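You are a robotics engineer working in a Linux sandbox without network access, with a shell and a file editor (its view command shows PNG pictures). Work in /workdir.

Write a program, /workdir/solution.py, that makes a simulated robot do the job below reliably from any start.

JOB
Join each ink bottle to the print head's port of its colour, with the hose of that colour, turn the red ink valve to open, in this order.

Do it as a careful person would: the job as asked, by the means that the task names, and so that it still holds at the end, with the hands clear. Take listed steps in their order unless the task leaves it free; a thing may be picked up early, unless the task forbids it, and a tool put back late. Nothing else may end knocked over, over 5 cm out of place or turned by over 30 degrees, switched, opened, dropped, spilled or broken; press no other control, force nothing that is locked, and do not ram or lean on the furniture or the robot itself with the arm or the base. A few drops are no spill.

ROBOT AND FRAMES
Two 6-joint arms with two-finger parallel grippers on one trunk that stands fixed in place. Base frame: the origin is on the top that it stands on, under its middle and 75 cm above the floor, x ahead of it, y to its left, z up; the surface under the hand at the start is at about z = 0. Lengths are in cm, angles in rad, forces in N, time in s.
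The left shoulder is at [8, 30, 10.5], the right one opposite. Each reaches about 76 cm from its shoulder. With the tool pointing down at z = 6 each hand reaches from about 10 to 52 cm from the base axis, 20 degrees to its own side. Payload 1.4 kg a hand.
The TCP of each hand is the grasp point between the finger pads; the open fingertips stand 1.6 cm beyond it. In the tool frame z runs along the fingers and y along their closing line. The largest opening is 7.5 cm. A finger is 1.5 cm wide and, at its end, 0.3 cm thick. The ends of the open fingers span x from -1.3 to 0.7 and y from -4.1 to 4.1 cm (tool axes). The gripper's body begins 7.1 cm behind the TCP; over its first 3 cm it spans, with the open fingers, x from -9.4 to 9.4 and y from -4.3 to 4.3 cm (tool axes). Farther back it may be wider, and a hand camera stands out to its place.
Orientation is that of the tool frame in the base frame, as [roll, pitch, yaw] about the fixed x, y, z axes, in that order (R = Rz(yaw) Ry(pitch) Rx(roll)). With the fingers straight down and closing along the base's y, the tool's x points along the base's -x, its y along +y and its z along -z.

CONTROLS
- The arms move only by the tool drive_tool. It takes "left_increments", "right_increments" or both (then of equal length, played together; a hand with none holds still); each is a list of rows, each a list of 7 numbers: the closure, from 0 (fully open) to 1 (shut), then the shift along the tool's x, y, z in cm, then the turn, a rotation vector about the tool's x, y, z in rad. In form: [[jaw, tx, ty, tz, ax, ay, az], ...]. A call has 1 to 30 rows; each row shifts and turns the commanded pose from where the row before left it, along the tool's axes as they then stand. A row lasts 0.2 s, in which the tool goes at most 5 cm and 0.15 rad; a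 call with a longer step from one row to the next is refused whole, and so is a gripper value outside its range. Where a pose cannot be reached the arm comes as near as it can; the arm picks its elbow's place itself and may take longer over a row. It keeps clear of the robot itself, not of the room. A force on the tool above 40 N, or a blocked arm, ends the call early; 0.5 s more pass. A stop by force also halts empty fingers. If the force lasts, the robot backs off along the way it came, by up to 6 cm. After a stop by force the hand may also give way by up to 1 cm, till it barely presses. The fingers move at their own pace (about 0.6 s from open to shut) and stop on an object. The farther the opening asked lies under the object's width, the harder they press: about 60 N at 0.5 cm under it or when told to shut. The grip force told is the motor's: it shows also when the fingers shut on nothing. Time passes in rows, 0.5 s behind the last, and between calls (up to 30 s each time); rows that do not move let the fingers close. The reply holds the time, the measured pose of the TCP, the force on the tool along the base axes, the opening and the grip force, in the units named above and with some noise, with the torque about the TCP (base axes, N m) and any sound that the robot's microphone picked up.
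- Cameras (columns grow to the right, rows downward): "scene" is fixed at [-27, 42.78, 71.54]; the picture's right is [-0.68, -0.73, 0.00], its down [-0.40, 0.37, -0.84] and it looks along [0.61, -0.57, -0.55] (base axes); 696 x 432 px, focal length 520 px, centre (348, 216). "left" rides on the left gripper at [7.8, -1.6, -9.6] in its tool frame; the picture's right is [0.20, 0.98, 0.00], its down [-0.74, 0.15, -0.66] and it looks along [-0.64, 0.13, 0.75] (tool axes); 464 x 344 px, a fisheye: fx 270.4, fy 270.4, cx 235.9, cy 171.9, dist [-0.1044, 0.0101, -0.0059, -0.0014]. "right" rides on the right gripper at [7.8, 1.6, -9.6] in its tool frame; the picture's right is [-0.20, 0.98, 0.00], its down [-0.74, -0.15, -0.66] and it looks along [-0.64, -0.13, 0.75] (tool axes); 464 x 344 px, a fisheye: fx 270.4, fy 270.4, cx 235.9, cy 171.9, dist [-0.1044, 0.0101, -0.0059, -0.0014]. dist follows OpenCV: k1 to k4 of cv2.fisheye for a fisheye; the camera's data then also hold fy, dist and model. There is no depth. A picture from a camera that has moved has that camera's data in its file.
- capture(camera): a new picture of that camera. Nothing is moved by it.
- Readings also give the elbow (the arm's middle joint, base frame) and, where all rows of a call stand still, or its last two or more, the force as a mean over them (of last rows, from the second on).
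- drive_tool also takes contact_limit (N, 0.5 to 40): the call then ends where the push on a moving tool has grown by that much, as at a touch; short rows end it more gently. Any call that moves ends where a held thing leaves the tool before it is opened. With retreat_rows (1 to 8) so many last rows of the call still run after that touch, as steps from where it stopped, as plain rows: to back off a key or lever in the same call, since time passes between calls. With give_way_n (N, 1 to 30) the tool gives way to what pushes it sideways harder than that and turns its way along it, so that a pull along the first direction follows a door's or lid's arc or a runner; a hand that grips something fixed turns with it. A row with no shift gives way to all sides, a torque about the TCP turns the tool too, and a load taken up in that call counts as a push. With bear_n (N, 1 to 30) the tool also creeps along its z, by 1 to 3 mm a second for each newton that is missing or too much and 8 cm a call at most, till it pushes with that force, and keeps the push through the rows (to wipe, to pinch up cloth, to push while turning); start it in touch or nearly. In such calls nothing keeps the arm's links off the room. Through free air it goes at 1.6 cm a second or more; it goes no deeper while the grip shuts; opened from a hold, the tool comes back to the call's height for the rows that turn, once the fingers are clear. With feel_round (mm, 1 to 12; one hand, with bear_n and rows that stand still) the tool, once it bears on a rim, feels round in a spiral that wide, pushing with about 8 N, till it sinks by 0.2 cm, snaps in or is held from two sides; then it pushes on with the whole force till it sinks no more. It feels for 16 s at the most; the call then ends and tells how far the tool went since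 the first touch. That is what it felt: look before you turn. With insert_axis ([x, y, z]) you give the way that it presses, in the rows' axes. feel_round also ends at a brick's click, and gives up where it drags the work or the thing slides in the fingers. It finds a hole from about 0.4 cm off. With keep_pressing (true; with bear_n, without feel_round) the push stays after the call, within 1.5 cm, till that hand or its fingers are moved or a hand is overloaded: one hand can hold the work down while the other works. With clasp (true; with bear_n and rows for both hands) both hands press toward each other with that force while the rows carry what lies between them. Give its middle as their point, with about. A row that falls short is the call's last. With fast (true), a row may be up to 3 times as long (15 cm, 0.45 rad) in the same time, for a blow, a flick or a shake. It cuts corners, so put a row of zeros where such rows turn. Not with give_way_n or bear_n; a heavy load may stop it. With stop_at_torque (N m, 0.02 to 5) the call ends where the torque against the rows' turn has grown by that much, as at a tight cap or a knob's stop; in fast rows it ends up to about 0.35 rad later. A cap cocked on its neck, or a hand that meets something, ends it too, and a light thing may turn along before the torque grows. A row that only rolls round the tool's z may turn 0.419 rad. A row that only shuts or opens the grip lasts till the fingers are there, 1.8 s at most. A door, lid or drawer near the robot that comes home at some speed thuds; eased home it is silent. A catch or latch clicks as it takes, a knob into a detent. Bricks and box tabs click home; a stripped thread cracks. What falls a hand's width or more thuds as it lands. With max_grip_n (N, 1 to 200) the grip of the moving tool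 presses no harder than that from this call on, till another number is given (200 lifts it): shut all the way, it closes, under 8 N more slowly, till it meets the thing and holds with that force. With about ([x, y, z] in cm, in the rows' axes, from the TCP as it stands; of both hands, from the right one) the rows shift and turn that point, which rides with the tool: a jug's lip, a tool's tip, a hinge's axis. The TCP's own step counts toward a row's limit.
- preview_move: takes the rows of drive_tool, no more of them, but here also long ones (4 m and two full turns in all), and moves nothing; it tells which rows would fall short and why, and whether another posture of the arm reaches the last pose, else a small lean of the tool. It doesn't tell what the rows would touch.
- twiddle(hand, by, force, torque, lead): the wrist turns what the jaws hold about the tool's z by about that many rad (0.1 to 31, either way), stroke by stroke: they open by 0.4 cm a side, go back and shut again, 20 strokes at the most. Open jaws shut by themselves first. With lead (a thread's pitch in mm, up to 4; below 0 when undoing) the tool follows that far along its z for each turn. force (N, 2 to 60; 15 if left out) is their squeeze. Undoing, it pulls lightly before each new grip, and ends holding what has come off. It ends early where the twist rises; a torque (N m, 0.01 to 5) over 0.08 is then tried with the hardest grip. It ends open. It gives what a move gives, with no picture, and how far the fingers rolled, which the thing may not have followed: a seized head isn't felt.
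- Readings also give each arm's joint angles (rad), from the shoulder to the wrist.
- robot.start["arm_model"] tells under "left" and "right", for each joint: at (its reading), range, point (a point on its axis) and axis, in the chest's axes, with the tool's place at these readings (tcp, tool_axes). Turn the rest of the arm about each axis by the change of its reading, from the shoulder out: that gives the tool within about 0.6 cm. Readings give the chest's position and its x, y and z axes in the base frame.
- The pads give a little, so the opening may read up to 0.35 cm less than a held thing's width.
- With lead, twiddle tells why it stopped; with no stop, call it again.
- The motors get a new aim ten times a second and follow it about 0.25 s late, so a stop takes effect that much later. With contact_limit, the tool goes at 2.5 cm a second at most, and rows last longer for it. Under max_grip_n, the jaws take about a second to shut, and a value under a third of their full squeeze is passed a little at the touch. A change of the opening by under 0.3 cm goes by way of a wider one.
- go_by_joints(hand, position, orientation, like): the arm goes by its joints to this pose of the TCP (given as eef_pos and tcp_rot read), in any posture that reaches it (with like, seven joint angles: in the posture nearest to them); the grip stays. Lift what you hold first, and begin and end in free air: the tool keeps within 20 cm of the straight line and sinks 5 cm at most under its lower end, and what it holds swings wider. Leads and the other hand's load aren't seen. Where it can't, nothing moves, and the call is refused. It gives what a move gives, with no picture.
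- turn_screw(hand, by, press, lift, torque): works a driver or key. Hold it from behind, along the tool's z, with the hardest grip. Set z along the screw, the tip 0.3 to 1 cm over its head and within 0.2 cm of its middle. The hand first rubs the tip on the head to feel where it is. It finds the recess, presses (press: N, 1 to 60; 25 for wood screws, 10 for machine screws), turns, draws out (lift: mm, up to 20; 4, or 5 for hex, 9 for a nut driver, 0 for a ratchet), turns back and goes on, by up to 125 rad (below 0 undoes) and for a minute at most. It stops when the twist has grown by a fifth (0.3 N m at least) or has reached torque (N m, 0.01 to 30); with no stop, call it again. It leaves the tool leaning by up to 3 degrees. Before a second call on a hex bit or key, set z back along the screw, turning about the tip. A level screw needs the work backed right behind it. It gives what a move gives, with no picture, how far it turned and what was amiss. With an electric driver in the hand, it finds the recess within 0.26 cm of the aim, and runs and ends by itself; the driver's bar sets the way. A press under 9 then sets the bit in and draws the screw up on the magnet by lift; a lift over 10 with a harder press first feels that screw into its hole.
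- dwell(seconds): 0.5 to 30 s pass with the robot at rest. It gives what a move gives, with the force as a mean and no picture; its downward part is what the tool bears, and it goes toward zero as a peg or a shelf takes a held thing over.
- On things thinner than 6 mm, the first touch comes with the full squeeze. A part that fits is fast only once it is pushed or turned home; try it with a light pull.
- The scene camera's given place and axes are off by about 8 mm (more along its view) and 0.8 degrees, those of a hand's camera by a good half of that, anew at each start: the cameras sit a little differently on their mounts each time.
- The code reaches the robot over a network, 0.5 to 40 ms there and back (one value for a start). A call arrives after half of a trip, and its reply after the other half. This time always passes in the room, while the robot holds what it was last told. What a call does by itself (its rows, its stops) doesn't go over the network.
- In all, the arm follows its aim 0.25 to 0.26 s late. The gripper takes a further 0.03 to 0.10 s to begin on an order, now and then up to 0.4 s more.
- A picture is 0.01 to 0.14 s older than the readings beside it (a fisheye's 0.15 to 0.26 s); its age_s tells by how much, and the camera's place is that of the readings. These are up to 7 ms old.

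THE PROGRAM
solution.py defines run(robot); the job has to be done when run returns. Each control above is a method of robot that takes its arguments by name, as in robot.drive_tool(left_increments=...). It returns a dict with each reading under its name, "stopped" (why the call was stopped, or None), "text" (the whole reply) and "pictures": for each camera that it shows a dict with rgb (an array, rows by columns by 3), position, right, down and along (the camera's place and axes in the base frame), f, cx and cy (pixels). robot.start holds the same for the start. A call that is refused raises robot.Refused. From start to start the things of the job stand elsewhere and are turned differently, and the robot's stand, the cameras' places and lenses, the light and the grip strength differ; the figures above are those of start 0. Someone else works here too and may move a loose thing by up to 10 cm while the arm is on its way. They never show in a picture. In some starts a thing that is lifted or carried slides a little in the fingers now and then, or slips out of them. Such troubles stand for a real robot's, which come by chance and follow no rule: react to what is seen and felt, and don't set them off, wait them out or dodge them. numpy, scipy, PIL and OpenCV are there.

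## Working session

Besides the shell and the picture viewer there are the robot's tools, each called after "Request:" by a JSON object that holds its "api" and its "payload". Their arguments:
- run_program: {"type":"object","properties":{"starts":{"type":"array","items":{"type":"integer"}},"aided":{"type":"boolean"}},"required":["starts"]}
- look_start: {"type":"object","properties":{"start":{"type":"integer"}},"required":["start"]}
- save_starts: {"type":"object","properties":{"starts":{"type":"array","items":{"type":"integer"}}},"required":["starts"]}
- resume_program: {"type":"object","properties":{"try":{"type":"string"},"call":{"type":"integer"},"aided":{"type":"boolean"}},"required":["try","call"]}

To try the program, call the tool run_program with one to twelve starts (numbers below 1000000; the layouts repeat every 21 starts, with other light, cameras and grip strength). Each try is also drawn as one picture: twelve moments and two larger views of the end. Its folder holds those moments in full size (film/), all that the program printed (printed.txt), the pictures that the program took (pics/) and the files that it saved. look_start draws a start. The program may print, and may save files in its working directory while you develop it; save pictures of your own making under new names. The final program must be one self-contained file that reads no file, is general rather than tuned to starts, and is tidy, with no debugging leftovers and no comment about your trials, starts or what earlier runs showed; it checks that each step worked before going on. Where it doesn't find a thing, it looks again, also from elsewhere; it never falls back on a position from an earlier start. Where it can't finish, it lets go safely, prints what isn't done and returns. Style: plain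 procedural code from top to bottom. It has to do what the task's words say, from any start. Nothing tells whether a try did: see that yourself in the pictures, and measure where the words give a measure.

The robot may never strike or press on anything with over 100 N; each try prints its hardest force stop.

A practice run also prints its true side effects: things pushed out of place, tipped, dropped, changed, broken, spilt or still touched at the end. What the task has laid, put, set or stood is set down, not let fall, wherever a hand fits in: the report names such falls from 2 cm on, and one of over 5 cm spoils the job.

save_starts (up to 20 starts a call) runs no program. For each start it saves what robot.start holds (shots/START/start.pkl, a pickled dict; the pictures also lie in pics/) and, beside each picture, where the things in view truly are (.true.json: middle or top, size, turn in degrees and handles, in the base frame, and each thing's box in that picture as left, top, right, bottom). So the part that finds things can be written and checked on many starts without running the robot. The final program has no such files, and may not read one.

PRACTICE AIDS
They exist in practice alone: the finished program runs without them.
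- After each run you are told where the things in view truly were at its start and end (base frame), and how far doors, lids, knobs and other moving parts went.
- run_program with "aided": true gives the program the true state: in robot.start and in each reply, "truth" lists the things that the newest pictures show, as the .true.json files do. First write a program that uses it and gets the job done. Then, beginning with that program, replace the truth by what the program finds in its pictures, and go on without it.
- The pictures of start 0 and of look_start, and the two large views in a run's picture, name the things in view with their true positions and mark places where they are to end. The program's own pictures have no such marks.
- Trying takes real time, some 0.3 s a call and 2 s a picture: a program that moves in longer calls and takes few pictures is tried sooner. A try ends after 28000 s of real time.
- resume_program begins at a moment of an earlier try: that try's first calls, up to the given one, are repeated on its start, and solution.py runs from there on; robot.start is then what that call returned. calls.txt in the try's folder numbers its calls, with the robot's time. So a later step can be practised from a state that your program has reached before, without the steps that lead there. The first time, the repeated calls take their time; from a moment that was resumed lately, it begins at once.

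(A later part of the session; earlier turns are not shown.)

View /workdir/v/a.png

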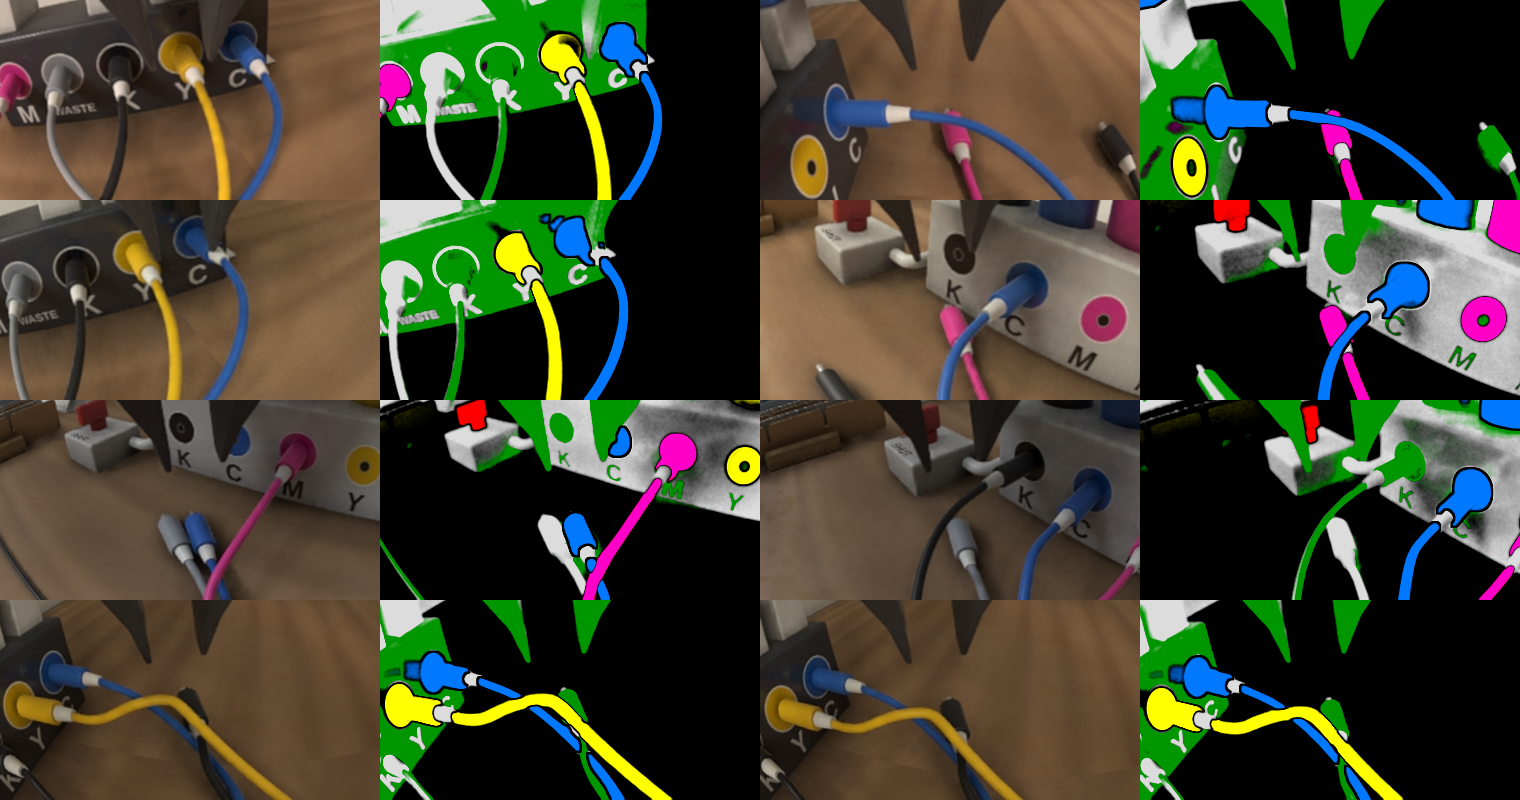

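```bash
cd /workdir && wc -l src/*.py && cat src/a_base.py
```

```text
  467 src/a_base.py
  160 src/b_calib.py
  136 src/c_plugs.py
  179 src/d_hand.py
   70 src/e_valve.py
   93 src/z_run.py
 1105 total
"""Plug the five ink hoses into the bottle rack and the print head, then open the valve.

Lengths are in cm. Poses are 4 x 4 matrices. Headings and leans are in degrees.
"""
from itertools import combinations, permutations, product

import cv2
import numpy as np
from scipy.optimize import least_squares
from scipy.spatial.transform import Rotation

COLOURS = ("black", "blue", "pink", "yellow", "grey")
UP = np.array([0.0, 0.0, 1.0])

# The parts. A "board" is the rack or the print head: a box with a row of five ports.
BOARDS = {"print head": dict(pitch=3.8, top=10.8, setback=0.9, dark=True),
          "rack": dict(pitch=4.8, top=16.6, setback=1.7, dark=False)}
BOARD_HEIGHT = 7.0
BOARD_DEPTH = 7.0
PORT_HEIGHT = 4.0
PLUG_RADIUS = 0.65
PLUG_HALF = 1.3
PIN_LENGTH = 0.9
HOSE_REACH = 46.0                                                  # from a port, with some slack
PADDLE_LEVELS = (4.1, 5.9)                                         # the valve's red handle
PADDLE_OFFSET = 0.4                                                # from its middle to its pivot
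OPEN_TURN = -90.0

# Arcs of a plug's outline: place along it, radius, angles from its top, 1 or -1 if whiter inside or outside, weight.
OUTLINE = [(-PLUG_HALF, 0.46, np.linspace(-100, 100, 15), 1, 1.0), (-1.7, 0.42, (-100, 100), 1, 1.5),
           (-2.05, 0.38, (-100, 100), 1, 1.5), (-2.5, 0.25, np.linspace(-70, 70, 7), -1, 1.0),
           (-1.25, 0.64, np.linspace(-130, 130, 20), 0, 0.8), (1.25, 0.65, np.linspace(-40, 40, 9), 0, 1.5)]

# The robot.
JOINTS = [0, 1, 3, 4, 5, 6]
STIFFNESS = np.array([80.0, 80.0, 80.0, 10.0, 10.0, 10.0]) * 100   # N cm per rad
FRICTION = np.radians([0.3, 0.75, 0.8, 0.45, 0.4, 0.35])           # how far a joint trails its aim
FINGERTIP = np.array([0.3, 0.0, 1.6])                              # rear corner, tool frame
FULL_OPENING = 7.5
GRASP_OPENING = 2.5
LEAST_LEAN = 34.0                                                  # keeps the gripper off the bottles
LEAN = 38.0
VALVE_LEAN = 25.0

# Ways to grasp a plug: turn from its heading, lean, how far behind its middle. The first two are fit for plugging in.
GRASPS = [(0, LEAN, 0.4), (0, LEAN, 0.9), (0, 10, 0.4), (0, -20, 0.4), (180, 10, 0), (180, LEAN, 0)]
# Where the pin is aimed, from the port's middle, and the steps (depth, force in N) that push it in and free it.
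PORT_TRIES = [(0, 0, 0.05), (0, 0, 0.27), (0, 0, -0.17)]
PUSH = [(-0.45, 0), (-0.3, 0), (-0.15, 0), (0, 0), (0.12, 0), (0.25, 0), (0.3, 2), (0.35, 5), (0.4, 8), (0.5, 11),
        (0.6, 14), (0.7, 17), (0.8, 18), (0.8, 18), (0.8, 18), (0.8, 12), (0.8, 6), (0.8, 2)]
PULL = [(0, 0), (-0.5, 0), (-1, 0), (-1.5, 0), (-2, 0)]

# Fingertip places from which a board is studied: back, left, up, heading, lean, side.
STATIONS = [(11, 0, 10, 0, 40, 0), (11, 5, 7, 55, 30, 0), (9, 0, 7, 0, 36, 22), (5, 0, 4, 0, 36, 0),
            (9, 0, 7, 0, 36, -22), (11, -5, 7, -55, 30, 0), (14, 0, 5, 0, 10, 0)]


DEV = {}; LOG = print; TRUTH = NOTE = lambda *a, **k: None #D
class Trouble(Exception):
    """A step did not work."""


# ---------------------------------------------------------------- geometry

def unit(v):
    return v / np.linalg.norm(v, axis=-1, keepdims=True)


def turn(vector):
    """Rotation matrix of a rotation vector."""
    return cv2.Rodrigues(np.asarray(vector, float))[0]


def turn_vector(matrix):
    return Rotation.from_matrix(matrix).as_rotvec()


def pose(rotation, position):
    result = np.eye(4)
    result[:3, :3], result[:3, 3] = rotation, position
    return result


def to_world(frame, points):
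    return points @ frame[:3, :3].T + frame[:3, 3]


def to_local(frame, points):
    return (points - frame[:3, 3]) @ frame[:3, :3]


def shifted(frame, shift):
    return pose(frame[:3, :3], frame[:3, 3] + shift)


def direction(heading):
    angle = np.radians(heading)
    return np.stack([np.cos(angle), np.sin(angle), 0 * angle], -1)


def heading_of(vector):
    return np.degrees(np.arctan2(vector[1], vector[0]))


def level_frame(origin, heading):
    return pose(turn(np.radians(heading) * UP), origin)


def grid(*axes):
    """Every combination of the given values, one to a row."""
    return np.stack(np.meshgrid(*axes, indexing="ij"), -1).reshape(-1, len(axes))


def block(foot, half_x, half_y, height, heading=0.0):
    """A box is a frame with its lowest and its highest corner in that frame."""
    return level_frame(foot, heading), np.array([-half_x, -half_y, 0]), np.array([half_x, half_y, height])


def hand_pose(tip, heading, lean=LEAN, side=0.0):
    """Tool pose with the fingertips at tip. They point forward by lean and to the left by side."""
    rotation = Rotation.from_euler("ZXY", [heading, side, -lean], degrees=True).as_matrix() * [-1, 1, -1]
    return pose(rotation, np.asarray(tip, float) - rotation @ FINGERTIP)


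# ---------------------------------------------------------------- arm

def make_arm(robot, hand):
    """An arm's model and state. errors: 6 joint offsets, the foot's play, height and 2 tilts, 6 of the camera mount."""
    model = robot.start["arm_model"][hand]
    chest = pose(np.array(robot.start["chest axes"]).T, robot.start["chest position"])
    arm = dict(robot=robot, hand=hand, reply=robot.start, opening=FULL_OPENING, aim=None,
               at=np.array(model["at"])[JOINTS], range=np.array(model["range"])[JOINTS],
               points=to_world(chest, np.array(model["point"])[JOINTS]),
               axes=unit(np.array(model["axis"])[JOINTS] @ chest[:3, :3].T),
               home=chest @ pose(turn(turn_vector(np.array(model["tool_axes"]).T)), model["tcp"]),
               errors=np.zeros(16), way=np.ones(6), lead=np.array([-FRICTION, FRICTION]),
               tip_sightings=[], ring_sightings=[], touches=[])
    arm["foot"] = arm["points"][0] * [1, 1, 0]
    arm["boxes"] = [block(np.zeros(3), 6.5, 6.5, 4), block(np.zeros(3), 4.5, 4.5, 60)]
    for foot in arm["foot"] * [[1, 1, 1], [1, -1, 1]]:
        arm["boxes"] += [block(foot, 4.5, 11, 1), block(foot, 4.5, 4.5, 12)]
    return arm


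def forward(arm, joints):
    """Tool pose, joint axes and joint points at these joint angles."""
    frame, axes, points = np.eye(4), [], []
    for axis, point, angle in zip(arm["axes"], arm["points"], joints - arm["at"]):
        axes.append(frame[:3, :3] @ axis)
        points.append(to_world(frame, point))
        rotation = turn(axis * angle)
        frame = frame @ pose(rotation, point - rotation @ point)
    return frame @ arm["home"], np.array(axes), np.array(points)


def stance(arm, errors):
    """How the whole arm is raised and tilted about its foot."""
    rotation = turn([errors[8], errors[9], 0])
    return pose(rotation, arm["foot"] - rotation @ arm["foot"] + errors[7] * UP)


def tool_at(arm, joints):
    return stance(arm, arm["errors"]) @ forward(arm, joints)[0]


def solve(arm, goal, seed=None):
    """True joint angles that put the tool at goal, or None."""
    goal = np.linalg.inv(stance(arm, arm["errors"])) @ goal
    if seed is None:
        bearing = heading_of(to_world(goal, np.array([-4.4, 0, -16.0])) - arm["foot"])
        roll = (heading_of(goal[:3, 1]) - bearing + 90) % 360 - 180
        seed = np.array([np.radians(bearing), 0.3, 1.6, 1.0, 1.57, -np.radians(roll)])
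        seed[[0, 5]] *= np.sign(arm["axes"][0, 2])
    joints = seed
    for _ in range(30):
        tool, axes, points = forward(arm, joints)
        miss = np.r_[goal[:3, 3] - tool[:3, 3], 20 * turn_vector(goal[:3, :3] @ tool[:3, :3].T)]
        if np.linalg.norm(miss) < 0.005:
            return joints
        jacobian = np.vstack([np.cross(axes, tool[:3, 3] - points).T, 20 * axes.T])
        step = np.linalg.solve(jacobian.T @ jacobian + 0.5 * np.eye(6), jacobian.T @ miss)
        joints = joints + step * min(1, 0.4 / np.abs(step).max())
        joints = np.clip(joints, *(arm["range"] + [0.05, -0.05] + arm["errors"][:6, None]).T)
    return None


def reading(arm, name):
    return np.array(arm["reply"][arm["hand"] + "_" + name], float)


def read_pose(arm):
    return pose(Rotation.from_euler("xyz", reading(arm, "tcp_rot")).as_matrix(), reading(arm, "eef_pos"))


def joint_errors(errors, way):
    """True joint angles less the motors' readings."""
    return errors[:6] - np.eye(6)[0] * errors[6] * way[0]


def true_joints(arm):
    return reading(arm, "joint angles")[JOINTS] + joint_errors(arm["errors"], arm["way"])


def tool_now(arm):
    return tool_at(arm, true_joints(arm))


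def posture(arm):
    return dict(joints=reading(arm, "joint angles")[JOINTS], way=arm["way"])


def tool_in(arm, noted, errors):
    """True tool pose in a noted posture, given the arm's errors."""
    return stance(arm, errors) @ forward(arm, noted["joints"] + joint_errors(errors, noted["way"]))[0]


def send(arm, aims):
    """Drive the commanded pose through aims. A stop leaves the commanded pose unknown."""
    rows, last = [], read_pose(arm) if arm["aim"] is None else arm["aim"]
    for aim in aims:
        shift, spin = to_local(last, aim[:3, 3]), turn_vector(last[:3, :3].T @ aim[:3, :3])
        parts = 1 + int(max(np.linalg.norm(shift) / 4.8, np.linalg.norm(spin) / 0.145))
        for part in range(parts):
            step = np.r_[shift @ turn(spin * part / parts), spin] / parts
            rows.append([1 - arm["opening"] / FULL_OPENING] + step.tolist())
        last = aim
    known, arm["aim"] = arm["aim"] is not None, None
    for first in range(0, len(rows), 30):
        arm["reply"] = arm["robot"].drive_tool(**{arm["hand"] + "_increments": rows[first:first + 30]})
        if arm["reply"]["stopped"] or "out of reach" in arm["reply"]["text"]:
            raise Trouble(arm["reply"]["stopped"] or "a pose was out of reach")
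    arm["aim"] = last if known else None


def anchor(arm):
    """In free air, make the commanded pose known by giving it outright."""
    aim = read_pose(arm)
    arm["reply"] = arm["robot"].go_by_joints(hand=arm["hand"], position=reading(arm, "eef_pos").tolist(),
                                             orientation=reading(arm, "tcp_rot").tolist(),
                                             like=reading(arm, "joint angles").tolist())
    arm["aim"] = aim


def follow(arm, path, forces=None, at=FINGERTIP, rest=1):
    """Follow true joint angles, a row each, leading each joint by its friction.

    With forces (N, one for each row) the aims lie so far beyond that the tool point at pushes with them.
    Without, the path is in free air, and where the joints come to rest corrects their leads.
    """
    mark, run, aims = true_joints(arm), np.zeros(6), []
    for row, joints in enumerate(path):
        moving = np.abs(joints - mark) > 0.003
        way = np.where(moving, np.sign(joints - mark), arm["way"])
        run = run * (way == arm["way"]) + moving * np.abs(joints - mark)
        mark, arm["way"] = np.where(moving, joints, mark), way
        aim = joints - joint_errors(arm["errors"], way) + np.where(way > 0, arm["lead"][1], arm["lead"][0])
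        if forces is not None:
            tool, axes, points = forward(arm, joints)
            aim = aim + np.cross(axes, to_world(tool, at) - points) @ forces[row] / STIFFNESS
        aims.append(forward(arm, aim)[0])
    send(arm, aims + aims[-1:] * rest)
    if forces is None:
        short = np.clip(path[-1] - true_joints(arm), -0.008, 0.008) * (run > 0.02)
        arm["lead"][(arm["way"] > 0).astype(int), range(6)] += 0.5 * short
        arm["lead"] = np.clip(arm["lead"], [-2.5 * FRICTION, 0 * FRICTION], [0 * FRICTION, 2.5 * FRICTION])


def set_opening(arm, opening):
    arm["opening"] = opening
    send(arm, [read_pose(arm) if arm["aim"] is None else arm["aim"]] * 2)


def eased(rows):
    return (1 - np.cos(np.pi * np.arange(1, rows + 1) / rows)) / 2


def line(arm, goal, start=None, pace=None):
    """Joint path that takes the tool straight to goal. It is eased unless pace (cm a row) is given."""
    joints = true_joints(arm) if start is None else start
    first = tool_at(arm, joints)
    shift, spin = goal[:3, 3] - first[:3, 3], turn_vector(goal[:3, :3] @ first[:3, :3].T)
    rows = 1 + int(max(np.linalg.norm(shift) / (pace or 2.0), np.linalg.norm(spin) / 0.085))
    path = []
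    for part in np.arange(1, rows + 1) / rows if pace else eased(rows + 2):
        joints = solve(arm, pose(turn(spin * part) @ first[:3, :3], first[:3, 3] + shift * part), joints)
        if joints is None:
            raise Trouble("a straight move was out of reach")
        path.append(joints)
    return path


def swing(arm, start, end):
    """Eased path that is straight in the joint angles."""
    first, last = forward(arm, start)[0], forward(arm, end)[0]
    rows = max(np.linalg.norm(last[:3, 3] - first[:3, 3]) / 2.5, np.abs(end - start).max() / 0.1)
    return [start + (end - start) * part for part in eased(3 + int(rows))]


def move(arm, goal, pace=None, touching=False):
    path = line(arm, goal, pace=pace)
    follow(arm, path, np.zeros((len(path), 3)) if touching else None, rest=1 + touching)


def finger_points(opening, side):
    """Points on one finger's outline, tool frame."""
    levels = [-6.6, -2.4, 1.6]
    return np.array([[np.interp(z, levels, edge), side * (opening / 2 + np.interp(z, levels, thick)), z]
                     for z in np.linspace(-6.6, 1.6, 7)
                     for edge in ([-8.5, -4.0, -0.3], [-4.0, -1.5, 0.0], [0.8, 1.2, 0.3])
                     for thick in ([0, 0, 0], [2.5, 0.9, 0.25])])


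def hand_points(arm, opening):
    """Points on the fingers, the gripper's body and the camera, tool frame."""
    camera = [7.8, 1.6 if arm["hand"] == "right" else -1.6, -9.6]
    return np.vstack([finger_points(opening, 1), finger_points(opening, -1),
                      grid(np.linspace(-9.4, 0.6, 5), np.linspace(-4.5, 4.5, 5), [-7.1, -8.6]),
                      grid([-7.2, -4.4, -1.6], [-2.8, 0, 2.8], [-11, -14, -17]),
                      grid(*[[-1.5, 1.5]] * 3) + camera])


def clearance(arm, path, opening=GRASP_OPENING):
    """Least distance of the hand and the wrist motor from the known boxes along a joint path."""
    body, points = hand_points(arm, opening), []
    for joints in path:
        tool, axes, pivots = forward(arm, joints)
        points += [to_world(tool, body), pivots[4] + 2.5 * axes[4] + grid(*[[-2.7, 2.7]] * 3)]
    points, least = to_world(stance(arm, arm["errors"]), np.vstack(points)), np.inf
    for frame, low, high in arm["boxes"]:
        local = to_local(frame, points)
        least = min(least, np.maximum(low - local, local - high).max(1).min())
    return least


def can_take(arm, goals, room):
    """Whether the tool can take these poses with so much room to the boxes, and clear of the robot itself."""
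    path = [solve(arm, goal) for goal in goals]
    if any(joints is None for joints in path) or clearance(arm, path) < room:
        return False
    path = list(np.linspace(true_joints(arm), path[0], 6)[1:]) + path[1:]
    aims = [arm["aim"]] + [forward(arm, joints - arm["errors"][:6])[0] for joints in path]
    rows = [np.r_[0.5, to_local(last, aim[:3, 3]), turn_vector(last[:3, :3].T @ aim[:3, :3])].tolist()
            for last, aim in zip(aims, aims[1:])]
    text = arm["robot"].preview_move(**{arm["hand"] + "_increments": rows})["text"]
    if "fall short" in text: LOG('preview', text[:400].replace('\n', ' ')) #D
    return "fall short" not in text


def travel(arm, goal):
    """Take the empty hand to goal, by way of a raised, drawn-in posture where something is in the way."""
    start, end = true_joints(arm), solve(arm, goal)
    if end is None:
        raise Trouble("a place was out of reach")
    raised = [np.r_[joints[0], 0.0, 1.65, 1.2, joints[4:]] for joints in (start, end)]
    floor = min(tool_at(arm, start)[2, 3], goal[2, 3], 8.0) - 0.5
    for stops in ([start, end], [start, raised[1], end], [start, raised[0], end], [start, *raised, end]):
        path = [joints for a, b in zip(stops, stops[1:]) for joints in swing(arm, a, b)]
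        room = min(1.5, clearance(arm, [start, end]) - 0.2)
        if clearance(arm, path) >= room and min(tool_at(arm, joints)[2, 3] for joints in path) > floor:
            break
    follow(arm, path, rest=2)


def park(arm):
    bearing = np.copysign(30, arm["foot"][1])
    travel(arm, hand_pose(arm["foot"] + 24 * direction(bearing) + 17 * UP, bearing, 20))


# ---------------------------------------------------------------- pictures

def placed(arm, view, errors):
    """A view with the true poses of the tool and the camera, given the arm's errors."""
    tool = tool_in(arm, view, errors)
    return dict(view, tool=tool, camera=tool @ view["mount"] @ pose(turn(errors[13:]), errors[10:13]))


def ramp(values, low, high):
    return np.clip((values - low) / (high - low), 0, 1)


def colour_maps(rgb):
    """How much each pixel looks like each colour, judged against the table top around it."""
    logs = np.log(cv2.GaussianBlur(rgb, (0, 0), 0.7) + 6)
    upper = logs[:150:2, 70:-70:2].reshape(-1, 3)
    warmth = upper[:, 0] - upper[:, 2]
    logs -= np.median(upper[np.abs(warmth - np.percentile(warmth, 88)) < 0.2], axis=0)
    table = (np.ptp(logs, axis=2) < 0.16) & (np.abs(logs[..., 1]) < 0.55)
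    local = cv2.GaussianBlur(np.dstack([logs * table[..., None], table]), (0, 0), 14)
    logs -= local[..., :3] / (local[..., 3:] + 0.03)
    red, blue, light = logs[..., 0] - logs[..., 1], logs[..., 2] - logs[..., 1], logs[..., 1]
    maps = dict(pink=ramp(red, 0.05, 0.45) * ramp(blue, 0.2, 0.5),
                red=ramp(red, 0.25, 0.6) * ramp(blue, 0.55, 0.4),
                blue=ramp(blue - red, 0.7, 1.05),
                yellow=ramp(blue, -0.15, -0.5) * ramp(light, -0.4, -0.1), light=light)
    maps.update(r=red, b=blue) #D
    maps["cool"] = ramp(blue - red - 0.5 * np.minimum(light + 0.25, 0), 0.18, 0.42) \
        * (1 - maps["blue"]) * ramp(red, 0.15, 0.03)
    maps["plain"] = maps["cool"] * (1 - cv2.dilate(ramp(blue - red, 0.7, 0.9), np.ones((5, 5))))
    maps["black"] = maps["plain"] * ramp(light, -0.15, -0.45)
    maps["grey"] = maps["plain"] - maps["black"]
    maps["any"] = np.minimum(maps["pink"] + maps["blue"] + maps["yellow"] + maps["cool"], 1)
    return maps


def look(arm):
    """A picture from the hand's camera with all that is known about it."""
    picture = arm["robot"].capture(camera=arm["hand"])["pictures"][arm["hand"]]
    axes = np.array([picture["right"], picture["down"], picture["along"]]).T
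    view, rgb = posture(arm), np.asarray(picture["rgb"], np.float32)
    mount = np.linalg.inv(forward(arm, view["joints"])[0]) @ pose(turn(turn_vector(axes)), picture["position"])
    view.update(opening=float(reading(arm, "grip_width")), rgb=rgb, mount=mount,
                focal=np.array([picture["f"], picture["fy"]]), centre=np.array([picture["cx"], picture["cy"]]),
                lens=np.r_[np.array(picture["dist"])[::-1], 1.0], maps=colour_maps(rgb))
    return placed(arm, view, arm["errors"])


def project(view, points, camera=None):
    local = to_local(view["camera"] if camera is None else camera, points)
    radius = np.hypot(local[..., 0], local[..., 1]) + 1e-9
    angle = np.minimum(np.arctan2(radius, local[..., 2]), 1.3)
    return local[..., :2] * (angle * np.polyval(view["lens"], angle ** 2) / radius)[..., None] * view["focal"] \
        + view["centre"]


def rays_through(view, pixels):
    flat = (np.asarray(pixels, float) - view["centre"]) / view["focal"]
    angle = radius = np.linalg.norm(flat, axis=-1, keepdims=True) + 1e-9
    for _ in range(12):
        angle = radius / np.polyval(view["lens"], np.minimum(angle ** 2, 1.6))
    return np.concatenate([flat * np.sin(angle) / radius, np.cos(angle)], -1) @ view["camera"][:3, :3].T


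def on_level(view, pixels, height):
    """Where the rays through pixels meet a level plane."""
    eye, rays = view["camera"][:3, 3], rays_through(view, pixels)
    return eye + rays * (height - eye[2]) / np.minimum(rays[..., 2:], -0.02)


def pixel_values(image, pixels):
    """The image at any array of pixel positions; 0 outside."""
    flat = pixels.reshape(-1, 2).astype(np.float32)
    sheet = np.resize(flat, (len(flat) // 1000 + 1, 1000, 2))
    values = cv2.remap(image, sheet, None, cv2.INTER_LINEAR).reshape(-1, *image.shape[2:])
    return values[:len(flat)].reshape(pixels.shape[:-1] + image.shape[2:])


def sample(view, image, points):
    return pixel_values(image, project(view, points))


def open_mask(view, boxes=()):
    """1 where the picture shows neither the lens's rim, the gripper nor one of the boxes."""
    mask = np.zeros(view["rgb"].shape[:2], np.uint8)
    cv2.circle(mask, view["centre"].astype(int).tolist(), 246, 1, -1)
    shapes = [to_world(view["tool"], part) for side in (1, -1)
              for finger in [finger_points(view["opening"], side)] for part in (finger[:24], finger[18:])]
    shapes.append(to_world(view["tool"], grid([-5, 0.7], [-4.8, 0, 4.8], [-6.6, -9])))
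    for frame, low, high in boxes:
        cuts = np.linspace(low[1], high[1], 7)
        shapes += [to_world(frame, grid([low[0], high[0]], cut, [low[2], high[2]])) for cut in zip(cuts, cuts[1:])]
    for shape in shapes:
        pixels = project(view, shape)
        if np.linalg.norm(pixels - view["centre"], axis=1).min() < 280:
            cv2.fillConvexPoly(mask, cv2.convexHull(pixels.round().astype(np.int32)), 0)
    return cv2.erode(mask, np.ones((5, 5), np.uint8), borderValue=0).astype(np.float32)
```

```bash
cd /workdir && cat src/b_calib.py src/c_plugs.py
```

```text
# ---------------------------------------------------------------- ports and calibration

def board_frame(place):
    """Frame of a board at place (x, y, heading): on the table under its middle port, x into its face."""
    return level_frame([place[0], place[1], 0], place[2])


def port_points(place, pitch):
    return to_world(board_frame(place), grid([0], pitch * np.arange(2, -3, -1), [PORT_HEIGHT]))


def board_boxes(board):
    frame, half = board_frame(board["place"]), 2.5 * board["pitch"] + 0.5
    return [(frame, np.array([0, -half, 0]), np.array([BOARD_DEPTH, half, BOARD_HEIGHT])),
            (frame, np.array([board["setback"], -half, 0]), np.array([BOARD_DEPTH, half, board["top"]])),
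            (frame, np.array([2, -half - 2.5, 0]), np.array([5.5, half + 2.5, 0.6]))]


def find_rings(view, ports, reach):
    """Pixel of each port ring that shows within reach of where it should be. Rings look alike all round."""
    axes = np.array([unit((ports[0] - ports[-1]) * [1, 1, 0]), UP])
    disc = (direction(np.arange(0, 360, 15))[:, :2] @ axes)[:, None] * np.arange(0.15, 1.66, 0.1)[:, None]
    shown, image, found = open_mask(view), np.sqrt(cv2.GaussianBlur(view["rgb"], (0, 0), 0.8)), {}
    for index, middle in enumerate(ports):
        if sample(view, shown, middle + disc).mean() < 0.7:
            continue
        for step, span in ((0.15, reach), (0.05, 0.15), (0.012, 0.036)):
            trials = middle + grid(*[np.arange(-span, span + step / 2, step)] * 2) @ axes
            slopes = np.gradient(sample(view, image, trials[:, None, None] + disc), axis=2)
            scores = (slopes.mean(1) ** 2).mean((1, 2)) / (slopes ** 2 + 1e-4).mean((1, 2, 3))
            middle = trials[scores.argmax()]
        DEV.get('scores', []).append(round(float(scores.max()), 2)) #D
        if scores.max() > 0.85 and sample(view, shown, middle + disc).min() > 0.9:
            found[index] = project(view, middle)
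    return found


def round_spots(view, colour):
    """Rays to the round spots of a colour."""
    _, _, stats, middles = cv2.connectedComponentsWithStats((view["maps"][colour] > 0.5).astype(np.uint8))
    return [rays_through(view, middle) for (_, _, width, height, area), middle in zip(stats[1:], middles[1:])
            if 80 < area < 2500 and area > 0.55 * width * height and 0.5 < width / height < 2]


def spot_boards(view):
    """Boards whose five rings all show in a view. The three bright rings tell where to try for the row."""
    boards, eye = {}, view["camera"][:3, 3]
    for rays in product(*[round_spots(view, colour) for colour in ("pink", "blue", "yellow")]):
        left, middle, right = sorted(rays, key=lambda ray: np.cross(ray, sum(rays))[2])
        if abs(unit(np.cross(left, right)) @ middle) > 0.008:
            continue
        shares = np.linalg.lstsq(np.c_[left, right], middle, rcond=None)[0]
        for (i, j, k), (name, kind) in product(combinations(range(5), 3), BOARDS.items()):
            first, last = shares[0] * left / (k - j), shares[1] * right / (j - i)
            step = (last - first) / (k - i)
            ports = eye + (first + np.outer(np.arange(5) - i, step)) * kind["pitch"] / np.linalg.norm(step)
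            dark = np.median(sample(view, view["maps"]["light"], (ports[1:] + ports[:-1]) / 2)) < -0.15
            if name in boards or dark != kind["dark"] or abs(unit(step)[2]) > 0.25:
                continue
            rings = find_rings(view, ports, 0.6)
            if len(rings) == 5:
                spots = ports[:, None] + 0.55 * grid([-1, 1], [-1, 1]) @ [unit(step), UP]
                pixels = project(view, spots) + (list(rings.values()) - project(view, ports))[:, None]
                likeness = {colour: pixel_values(image, pixels).mean(1) for colour, image in view["maps"].items()}
                likeness["black"] -= 0.3 * likeness["light"]
                colours = max(permutations(COLOURS), key=lambda row: sum(likeness[c][n] for n, c in enumerate(row)))
                place = np.r_[ports[2, :2], heading_of(np.cross(UP, step))]
                boards[name] = dict(kind, name=name, place=place, colours=colours, joined=set()), rings
    return boards


def sight_fingertips(arm, views):
    """Note where the fingertips show in views that share one opening; the background differs, they do not."""
    view = views[0]
    images = [other["rgb"][..., 0] / np.median(other["rgb"][:120, 90:-90, 0]) for other in views]
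    image = cv2.GaussianBlur(np.minimum(np.percentile(images, 75, axis=0), 1), (0, 0), 0.6)
    steps = np.arange(-36, 36, 0.25)
    for y in [0.0] if view["opening"] < 1 else [side * (view["opening"] / 2 + 0.14) for side in (1, -1)]:
        point = FINGERTIP + [0, y, 0]
        guess = project(view, point, view["mount"])
        along = unit(guess - project(view, point + [0.2, 0.3 * np.sign(y), -2.6], view["mount"]))
        pixels = guess + steps[:, None, None] * along + steps[:, None] * [-along[1], along[0]]
        patch = pixel_values(image, pixels)
        dark = patch < (np.percentile(patch[:60], 15) + np.median(patch[-100:])) / 2
        labels = cv2.connectedComponents(cv2.morphologyEx(dark.astype(np.uint8), cv2.MORPH_OPEN, np.ones((7, 7))))[1]
        rows, columns = np.nonzero(labels == 1 + np.bincount(labels[0], minlength=2)[1:].argmax())
        if len(rows) and rows.max() < len(steps) - 8 and (rows > rows.max() - 12).sum() < 420:
            across = int(round(columns[rows > rows.max() - 12].mean()))
            arm["tip_sightings"].append((view, point, pixels[rows.max(), across]))


def calibrate(arm, boards):
    """Fit the arm's errors and the boards' places to the rings and fingertips seen and to the table felt."""
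    spread = np.r_[[0.012] * 3, [0.05] * 3, 0.004, 0.4, 0.008, 0.016, [0.5] * 3, [0.008] * 3]

    def misses(values):
        errors, places = values[:16] * spread, dict(zip(boards, values[16:].reshape(-1, 3)))
        mount, result = pose(turn(errors[13:]), errors[10:13]), []
        for view, point, pixel in arm["tip_sightings"]:
            result.extend(2 * (project(view, point, view["mount"] @ mount) - pixel))
        for view, name, rings in arm["ring_sightings"]:
            ports = port_points(places[name], boards[name]["pitch"])[list(rings)]
            result.extend(np.ravel(project(placed(arm, view, errors), ports) - list(rings.values())))
        heights = [to_world(tool_in(arm, touch, errors), FINGERTIP)[2] for touch in arm["touches"]]
        result = np.array(result)
        return np.r_[0.4 * values[:16], 0.5 * result / (1 + result ** 2 / 4) ** 0.25, 8 * np.array(heights)]

    first = np.concatenate([arm["errors"] / spread] + [board["place"] for board in boards.values()])
    values = least_squares(misses, first, max_nfev=40, ftol=1e-4).x
    arm["errors"] = values[:16] * spread
    m = misses(values); n = len(m) - len(arm['touches']); LOG('cal', arm['hand'], np.degrees(arm['errors'][[1, 2, 3, 4, 5, 6, 8, 9]]), arm['errors'][[7, 10, 11, 12]], values[16:], 'rms %.2f max %.2f n %d' % (2 * m[22:n].std(), 2 * abs(m[22:n]).max(), len(arm['ring_sightings'])), m[n:] / 8) #D
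    for board, place in zip(boards.values(), values[16:].reshape(-1, 3)):
        board["place"] = place


def look_around(arm, bearings, first_lean, names):
    """Look outward from the arm's foot, with the fingers open and shut, till the named boards are seen."""
    boards = {}
    for lean, reach in ((first_lean, 27), (first_lean - 8, 24), (first_lean + 7, 29)):
        for arm["opening"], order in ((FULL_OPENING, 1), (0.0, -1)):
            views = []
            for bearing in bearings[::order]:
                travel(arm, hand_pose(arm["foot"] + reach * direction(bearing) + 15 * UP, bearing + 8 * order, lean))
                views.append(look(arm))
                for name, (board, rings) in spot_boards(views[-1]).items():
                    if name in names and boards.setdefault(name, board)["colours"] == board["colours"]:
                        arm["ring_sightings"].append((views[-1], name, rings))
            sight_fingertips(arm, views)
        if len(boards) == len(names) and len(arm["tip_sightings"]) >= 3:
            calibrate(arm, boards)
            return boards
    raise Trouble("the ports were not found")


def study_boards(arm, boards):
    """Look at each board from the stations and refine the calibration."""
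    fixed = arm["boxes"]
    for board in boards.values():
        for _ in range(3):
            arm["boxes"], sightings = fixed + [box for other in boards.values() for box in board_boxes(other)], 0
            for back, left, height, heading, lean, side in STATIONS:
                tip = to_world(board_frame(board["place"]), np.array([-back, left, height]))
                goal = hand_pose(tip, board["place"][2] + heading, lean, side)
                if not can_take(arm, [goal], 2):
                    continue
                travel(arm, goal)
                view = look(arm)
                spotted = {name: rings for name, (_, rings) in spot_boards(view).items()}
                for name, other in boards.items():
                    rings = find_rings(view, port_points(other["place"], other["pitch"]), 0.9) or spotted.get(name, {})
                    if len(rings) > 1:
                        arm["ring_sightings"].append((view, name, rings))
                        sightings += other is board
            calibrate(arm, boards)
            if sightings >= 4:
                break
        else:
            raise Trouble(f"the ports of the {board['name']} could not be made out")
    arm["boxes"] = fixed + [box for board in boards.values() for box in board_boxes(board)]

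# ---------------------------------------------------------------- plugs on the table

def plug_signs(view, tint, middles, headings):
    """How well each sign of a plug shows, for plugs supposed at middles with these headings."""
    axes, sights = direction(headings), unit(view["camera"][:3, 3] - middles)
    sides = unit(np.cross(sights, axes))
    frames = np.stack([axes, sides, np.cross(axes, sides)], 1)
    facing = np.sign((axes * sights).sum(1))[:, None, None]

    def seen(name, along, across, radius=0.0, flip=1):
        points = grid(along, across, [0.0])
        points = points + np.sqrt(np.maximum(radius ** 2 - points[:, 1:2] ** 2, 0)) * UP * flip
        return sample(view, view["maps"][name], middles[:, None] + points @ frames)

    body = np.linspace(-1.1, 1.1, 6), [-0.5, -0.25, 0, 0.25, 0.5], PLUG_RADIUS
    collar = [-1.6, -1.85, -2.1], [-0.15, 0.15], 0.4
    signs = dict(body=seen(tint, *body).mean(1), light=np.median(seen("light", *body), axis=1),
                 flanks=seen(tint, body[0], [-0.85, 0.85]).mean(1),
                 front=seen(tint, [1.55, 1.8], [-0.5, 0.5], PLUG_RADIUS, -facing).mean(1),
                 hose=seen(tint, [-2.7, -3.1, -3.5, -3.9], [0]).mean(1),
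                 verges=seen(tint, [-2.6, -3.1, -3.6], [-0.6, 0.6]).mean(1))
    whiteness = seen("light", *collar) - np.maximum(signs["light"][:, None], 0) * (tint == "plain")
    signs["collar"] = (seen("cool", *collar) * ramp(whiteness, 0.05, 0.3)).mean(1)
    signs["light"] -= 0.5 * seen("light", *collar).mean(1)
    signs["score"] = 0.45 * signs["body"] + 0.3 * signs["collar"] + 0.25 * signs["hose"] \
        - 0.3 * signs["flanks"] - 0.1 * signs["front"] - 0.15 * signs["verges"]
    return signs


def find_plugs(view, boxes, height=PLUG_RADIUS):
    """The plugs that lie level at this height in a view."""
    shown, plugs = open_mask(view, boxes), []
    for tint in ("pink", "blue", "yellow", "plain"):
        depth = cv2.distanceTransform((view["maps"][tint] * shown > 0.45).astype(np.uint8), cv2.DIST_L2, 5)
        rows, columns = np.nonzero((depth > 2) & (depth == cv2.dilate(depth, np.ones((5, 5)))))
        spots = on_level(view, np.c_[columns, rows], height)
        ranges = np.linalg.norm(spots - view["camera"][:3, 3], axis=1)
        radii, tried = depth[rows, columns] * ranges / view["focal"][0], []
        for spot in spots[(radii > 0.42) & (radii < 1.6) & (ranges < 10 + 1.3 * view["camera"][2, 3])]:
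            if any(np.linalg.norm(spot - other) < 0.7 for other in tried):
                continue
            tried.append(spot)
            best = np.r_[spot, 0]
            for step, turns in ((0.4, np.arange(0, 360, 10)), (0.15, np.arange(-12, 13, 4)), (0.06, np.arange(-3, 4))):
                trials = best + grid(*[step * np.arange(-2, 3)] * 2, [0], turns)
                signs = plug_signs(view, tint, trials[:, :3], trials[:, 3])
                best = trials[signs["score"].argmax()]
            plug = {name: values[signs["score"].argmax()] for name, values in signs.items()}
            axes = direction(best[3] + np.array([0, 90]))
            outline = best[:3] + grid([-2.5, 0, 1.3], [-0.3, 0.3]) @ axes
            if plug["score"] > 0.6 and plug["body"] > 0.55 and sample(view, shown, outline).mean() > 0.8:
                plug.update(at=best[:3], heading=best[3], range=np.linalg.norm(best[:3] - view["camera"][:3, 3]),
                            colour=tint if tint != "plain" else "black" if plug["light"] < -0.45 else "grey")
                beside = best[:3] + grid(np.linspace(-1, 1, 6), [-1.5, -1.25, -1, 1, 1.25, 1.5]) @ axes - 0.3 * UP
                plug["crowding"] = sample(view, view["maps"]["any"] * shown, beside).mean()
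                plugs.append(plug)
    return distinct(plugs)


def distinct(plugs):
    """The best sighting of each plug, best first."""
    kept = []
    for plug in sorted(plugs, key=lambda plug: 0.004 * plug["range"] - plug["score"]):
        spine = [other["at"] - back * direction(other["heading"]) for other in kept for back in (0, 1, 2)]
        twins = [other["at"] for other in kept if other["colour"] == plug["colour"]]
        if all(np.linalg.norm(plug["at"] - point) > gap for points, gap in ((spine, 0.9), (twins, 4)) for point in points):
            kept.append(plug)
    return kept


def survey(arm, bearings, reach=30):
    """Views straight down on the table, on an arc round the arm's foot."""
    arm["opening"], views = FULL_OPENING, []
    now = heading_of(tool_now(arm)[:3, 3] - arm["foot"])
    for bearing in sorted(bearings, reverse=bool(now > np.mean(bearings))):
        travel(arm, hand_pose(arm["foot"] + reach * direction(bearing) + 18 * UP, bearing - 90, -25, 20))
        views.append(look(arm))
    return views


def free_spots(arm, views, near, heading, width):
    """Spots round near, nearest first, where the views show a bare strip of table, so wide to each side."""
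    spots = near * [1, 1, 0] + grid(np.arange(-12, 13), np.arange(-12, 13), [0])
    area = to_world(level_frame(0.3 * UP, heading), grid(np.arange(-3, 3.6, 0.4), np.linspace(-width, width, 15), [0]))
    taken, seen = 0, 0
    for view in views:
        shown = open_mask(view, arm["boxes"])
        values = sample(view, np.dstack([view["maps"]["any"] * shown, shown]), spots[:, None] + area)
        taken, seen = np.maximum(taken, values[..., 0].mean(1)), np.maximum(seen, values[..., 1])
    costs = np.linalg.norm(spots - near, axis=1) + 600 * np.maximum(taken - 0.005, 0) + 60 * (1 - seen.mean(1))
    return spots[np.argsort(costs)]


def feel_table(arm, boards):
    """Touch bare spots of the table, so that the calibration knows how it lies."""
    views = survey(arm, range(-70, 71, 28))
    arm["opening"] = 0.0
    for reach, bearing in ((25, -62), (37, -42), (40, 55), (28, 68)):
        heading = np.copysign(80, bearing)
        for spot in free_spots(arm, views, arm["foot"] + reach * direction(bearing), heading, 1.3)[:30]:
            above = hand_pose(spot + 2 * UP, heading)
            if can_take(arm, [above, shifted(above, -3 * UP)], 1.5):
                travel(arm, above)
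                move(arm, shifted(above, -2.7 * UP), pace=0.27, touching=True)
                arm["touches"].append(posture(arm))
                LOG('touch', spot, to_world(tool_now(arm), FINGERTIP), reading(arm, 'ft_force')) #D
                move(arm, shifted(above, 4 * UP))
                break
    calibrate(arm, boards)


def search(arm, board, other, colours, attempt):
    """Loose plugs of these colours for a board, the handiest first, and the views. Later attempts look wider."""
    side = np.sign(board["place"][1] - other["place"][1])
    bearings = np.arange(70 - 7 * (attempt % 3), -75 if attempt else 10, -25)
    views = survey(arm, side * bearings, (30, 35, 25)[attempt % 3])
    plugs = [plug for view in views for plug in find_plugs(view, arm["boxes"])
             if plug["at"][0] > 4 and np.linalg.norm(plug["at"] - arm["foot"]) < 60]
    for plug in plugs:
        plug["outward"] = side * (plug["at"][1] - (board["place"][1] + other["place"][1]) / 2)
        plug["cost"] = -plug["at"][0] + 40 * plug["crowding"] + 200 * max(0.85 - plug["score"], 0) \
            - 4 * min(plug["outward"], 0)
    plugs = [plug for plug in distinct(plugs) if plug["colour"] in colours
             and (attempt or plug["outward"] > 0 and plug["score"] > 0.75)]
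    LOG('seen', [(p['colour'], p['at'][:2].round().tolist(), int(p['heading']), round(float(p['score']), 2), round(float(p['crowding']), 2)) for p in sorted(plugs, key=lambda plug: plug["cost"])]) #D
    return sorted(plugs, key=lambda plug: plug["cost"]), views


def seated_colours(arm, board):
    """The colours whose plugs are seen to be home in a board."""
    arm["opening"], frame = FULL_OPENING, board_frame(board["place"])
    for left in (-4, 4):
        travel(arm, hand_pose(to_world(frame, np.array([-6, left, 12])), board["place"][2], 18))
        look(arm)
    return set(COLOURS)
```

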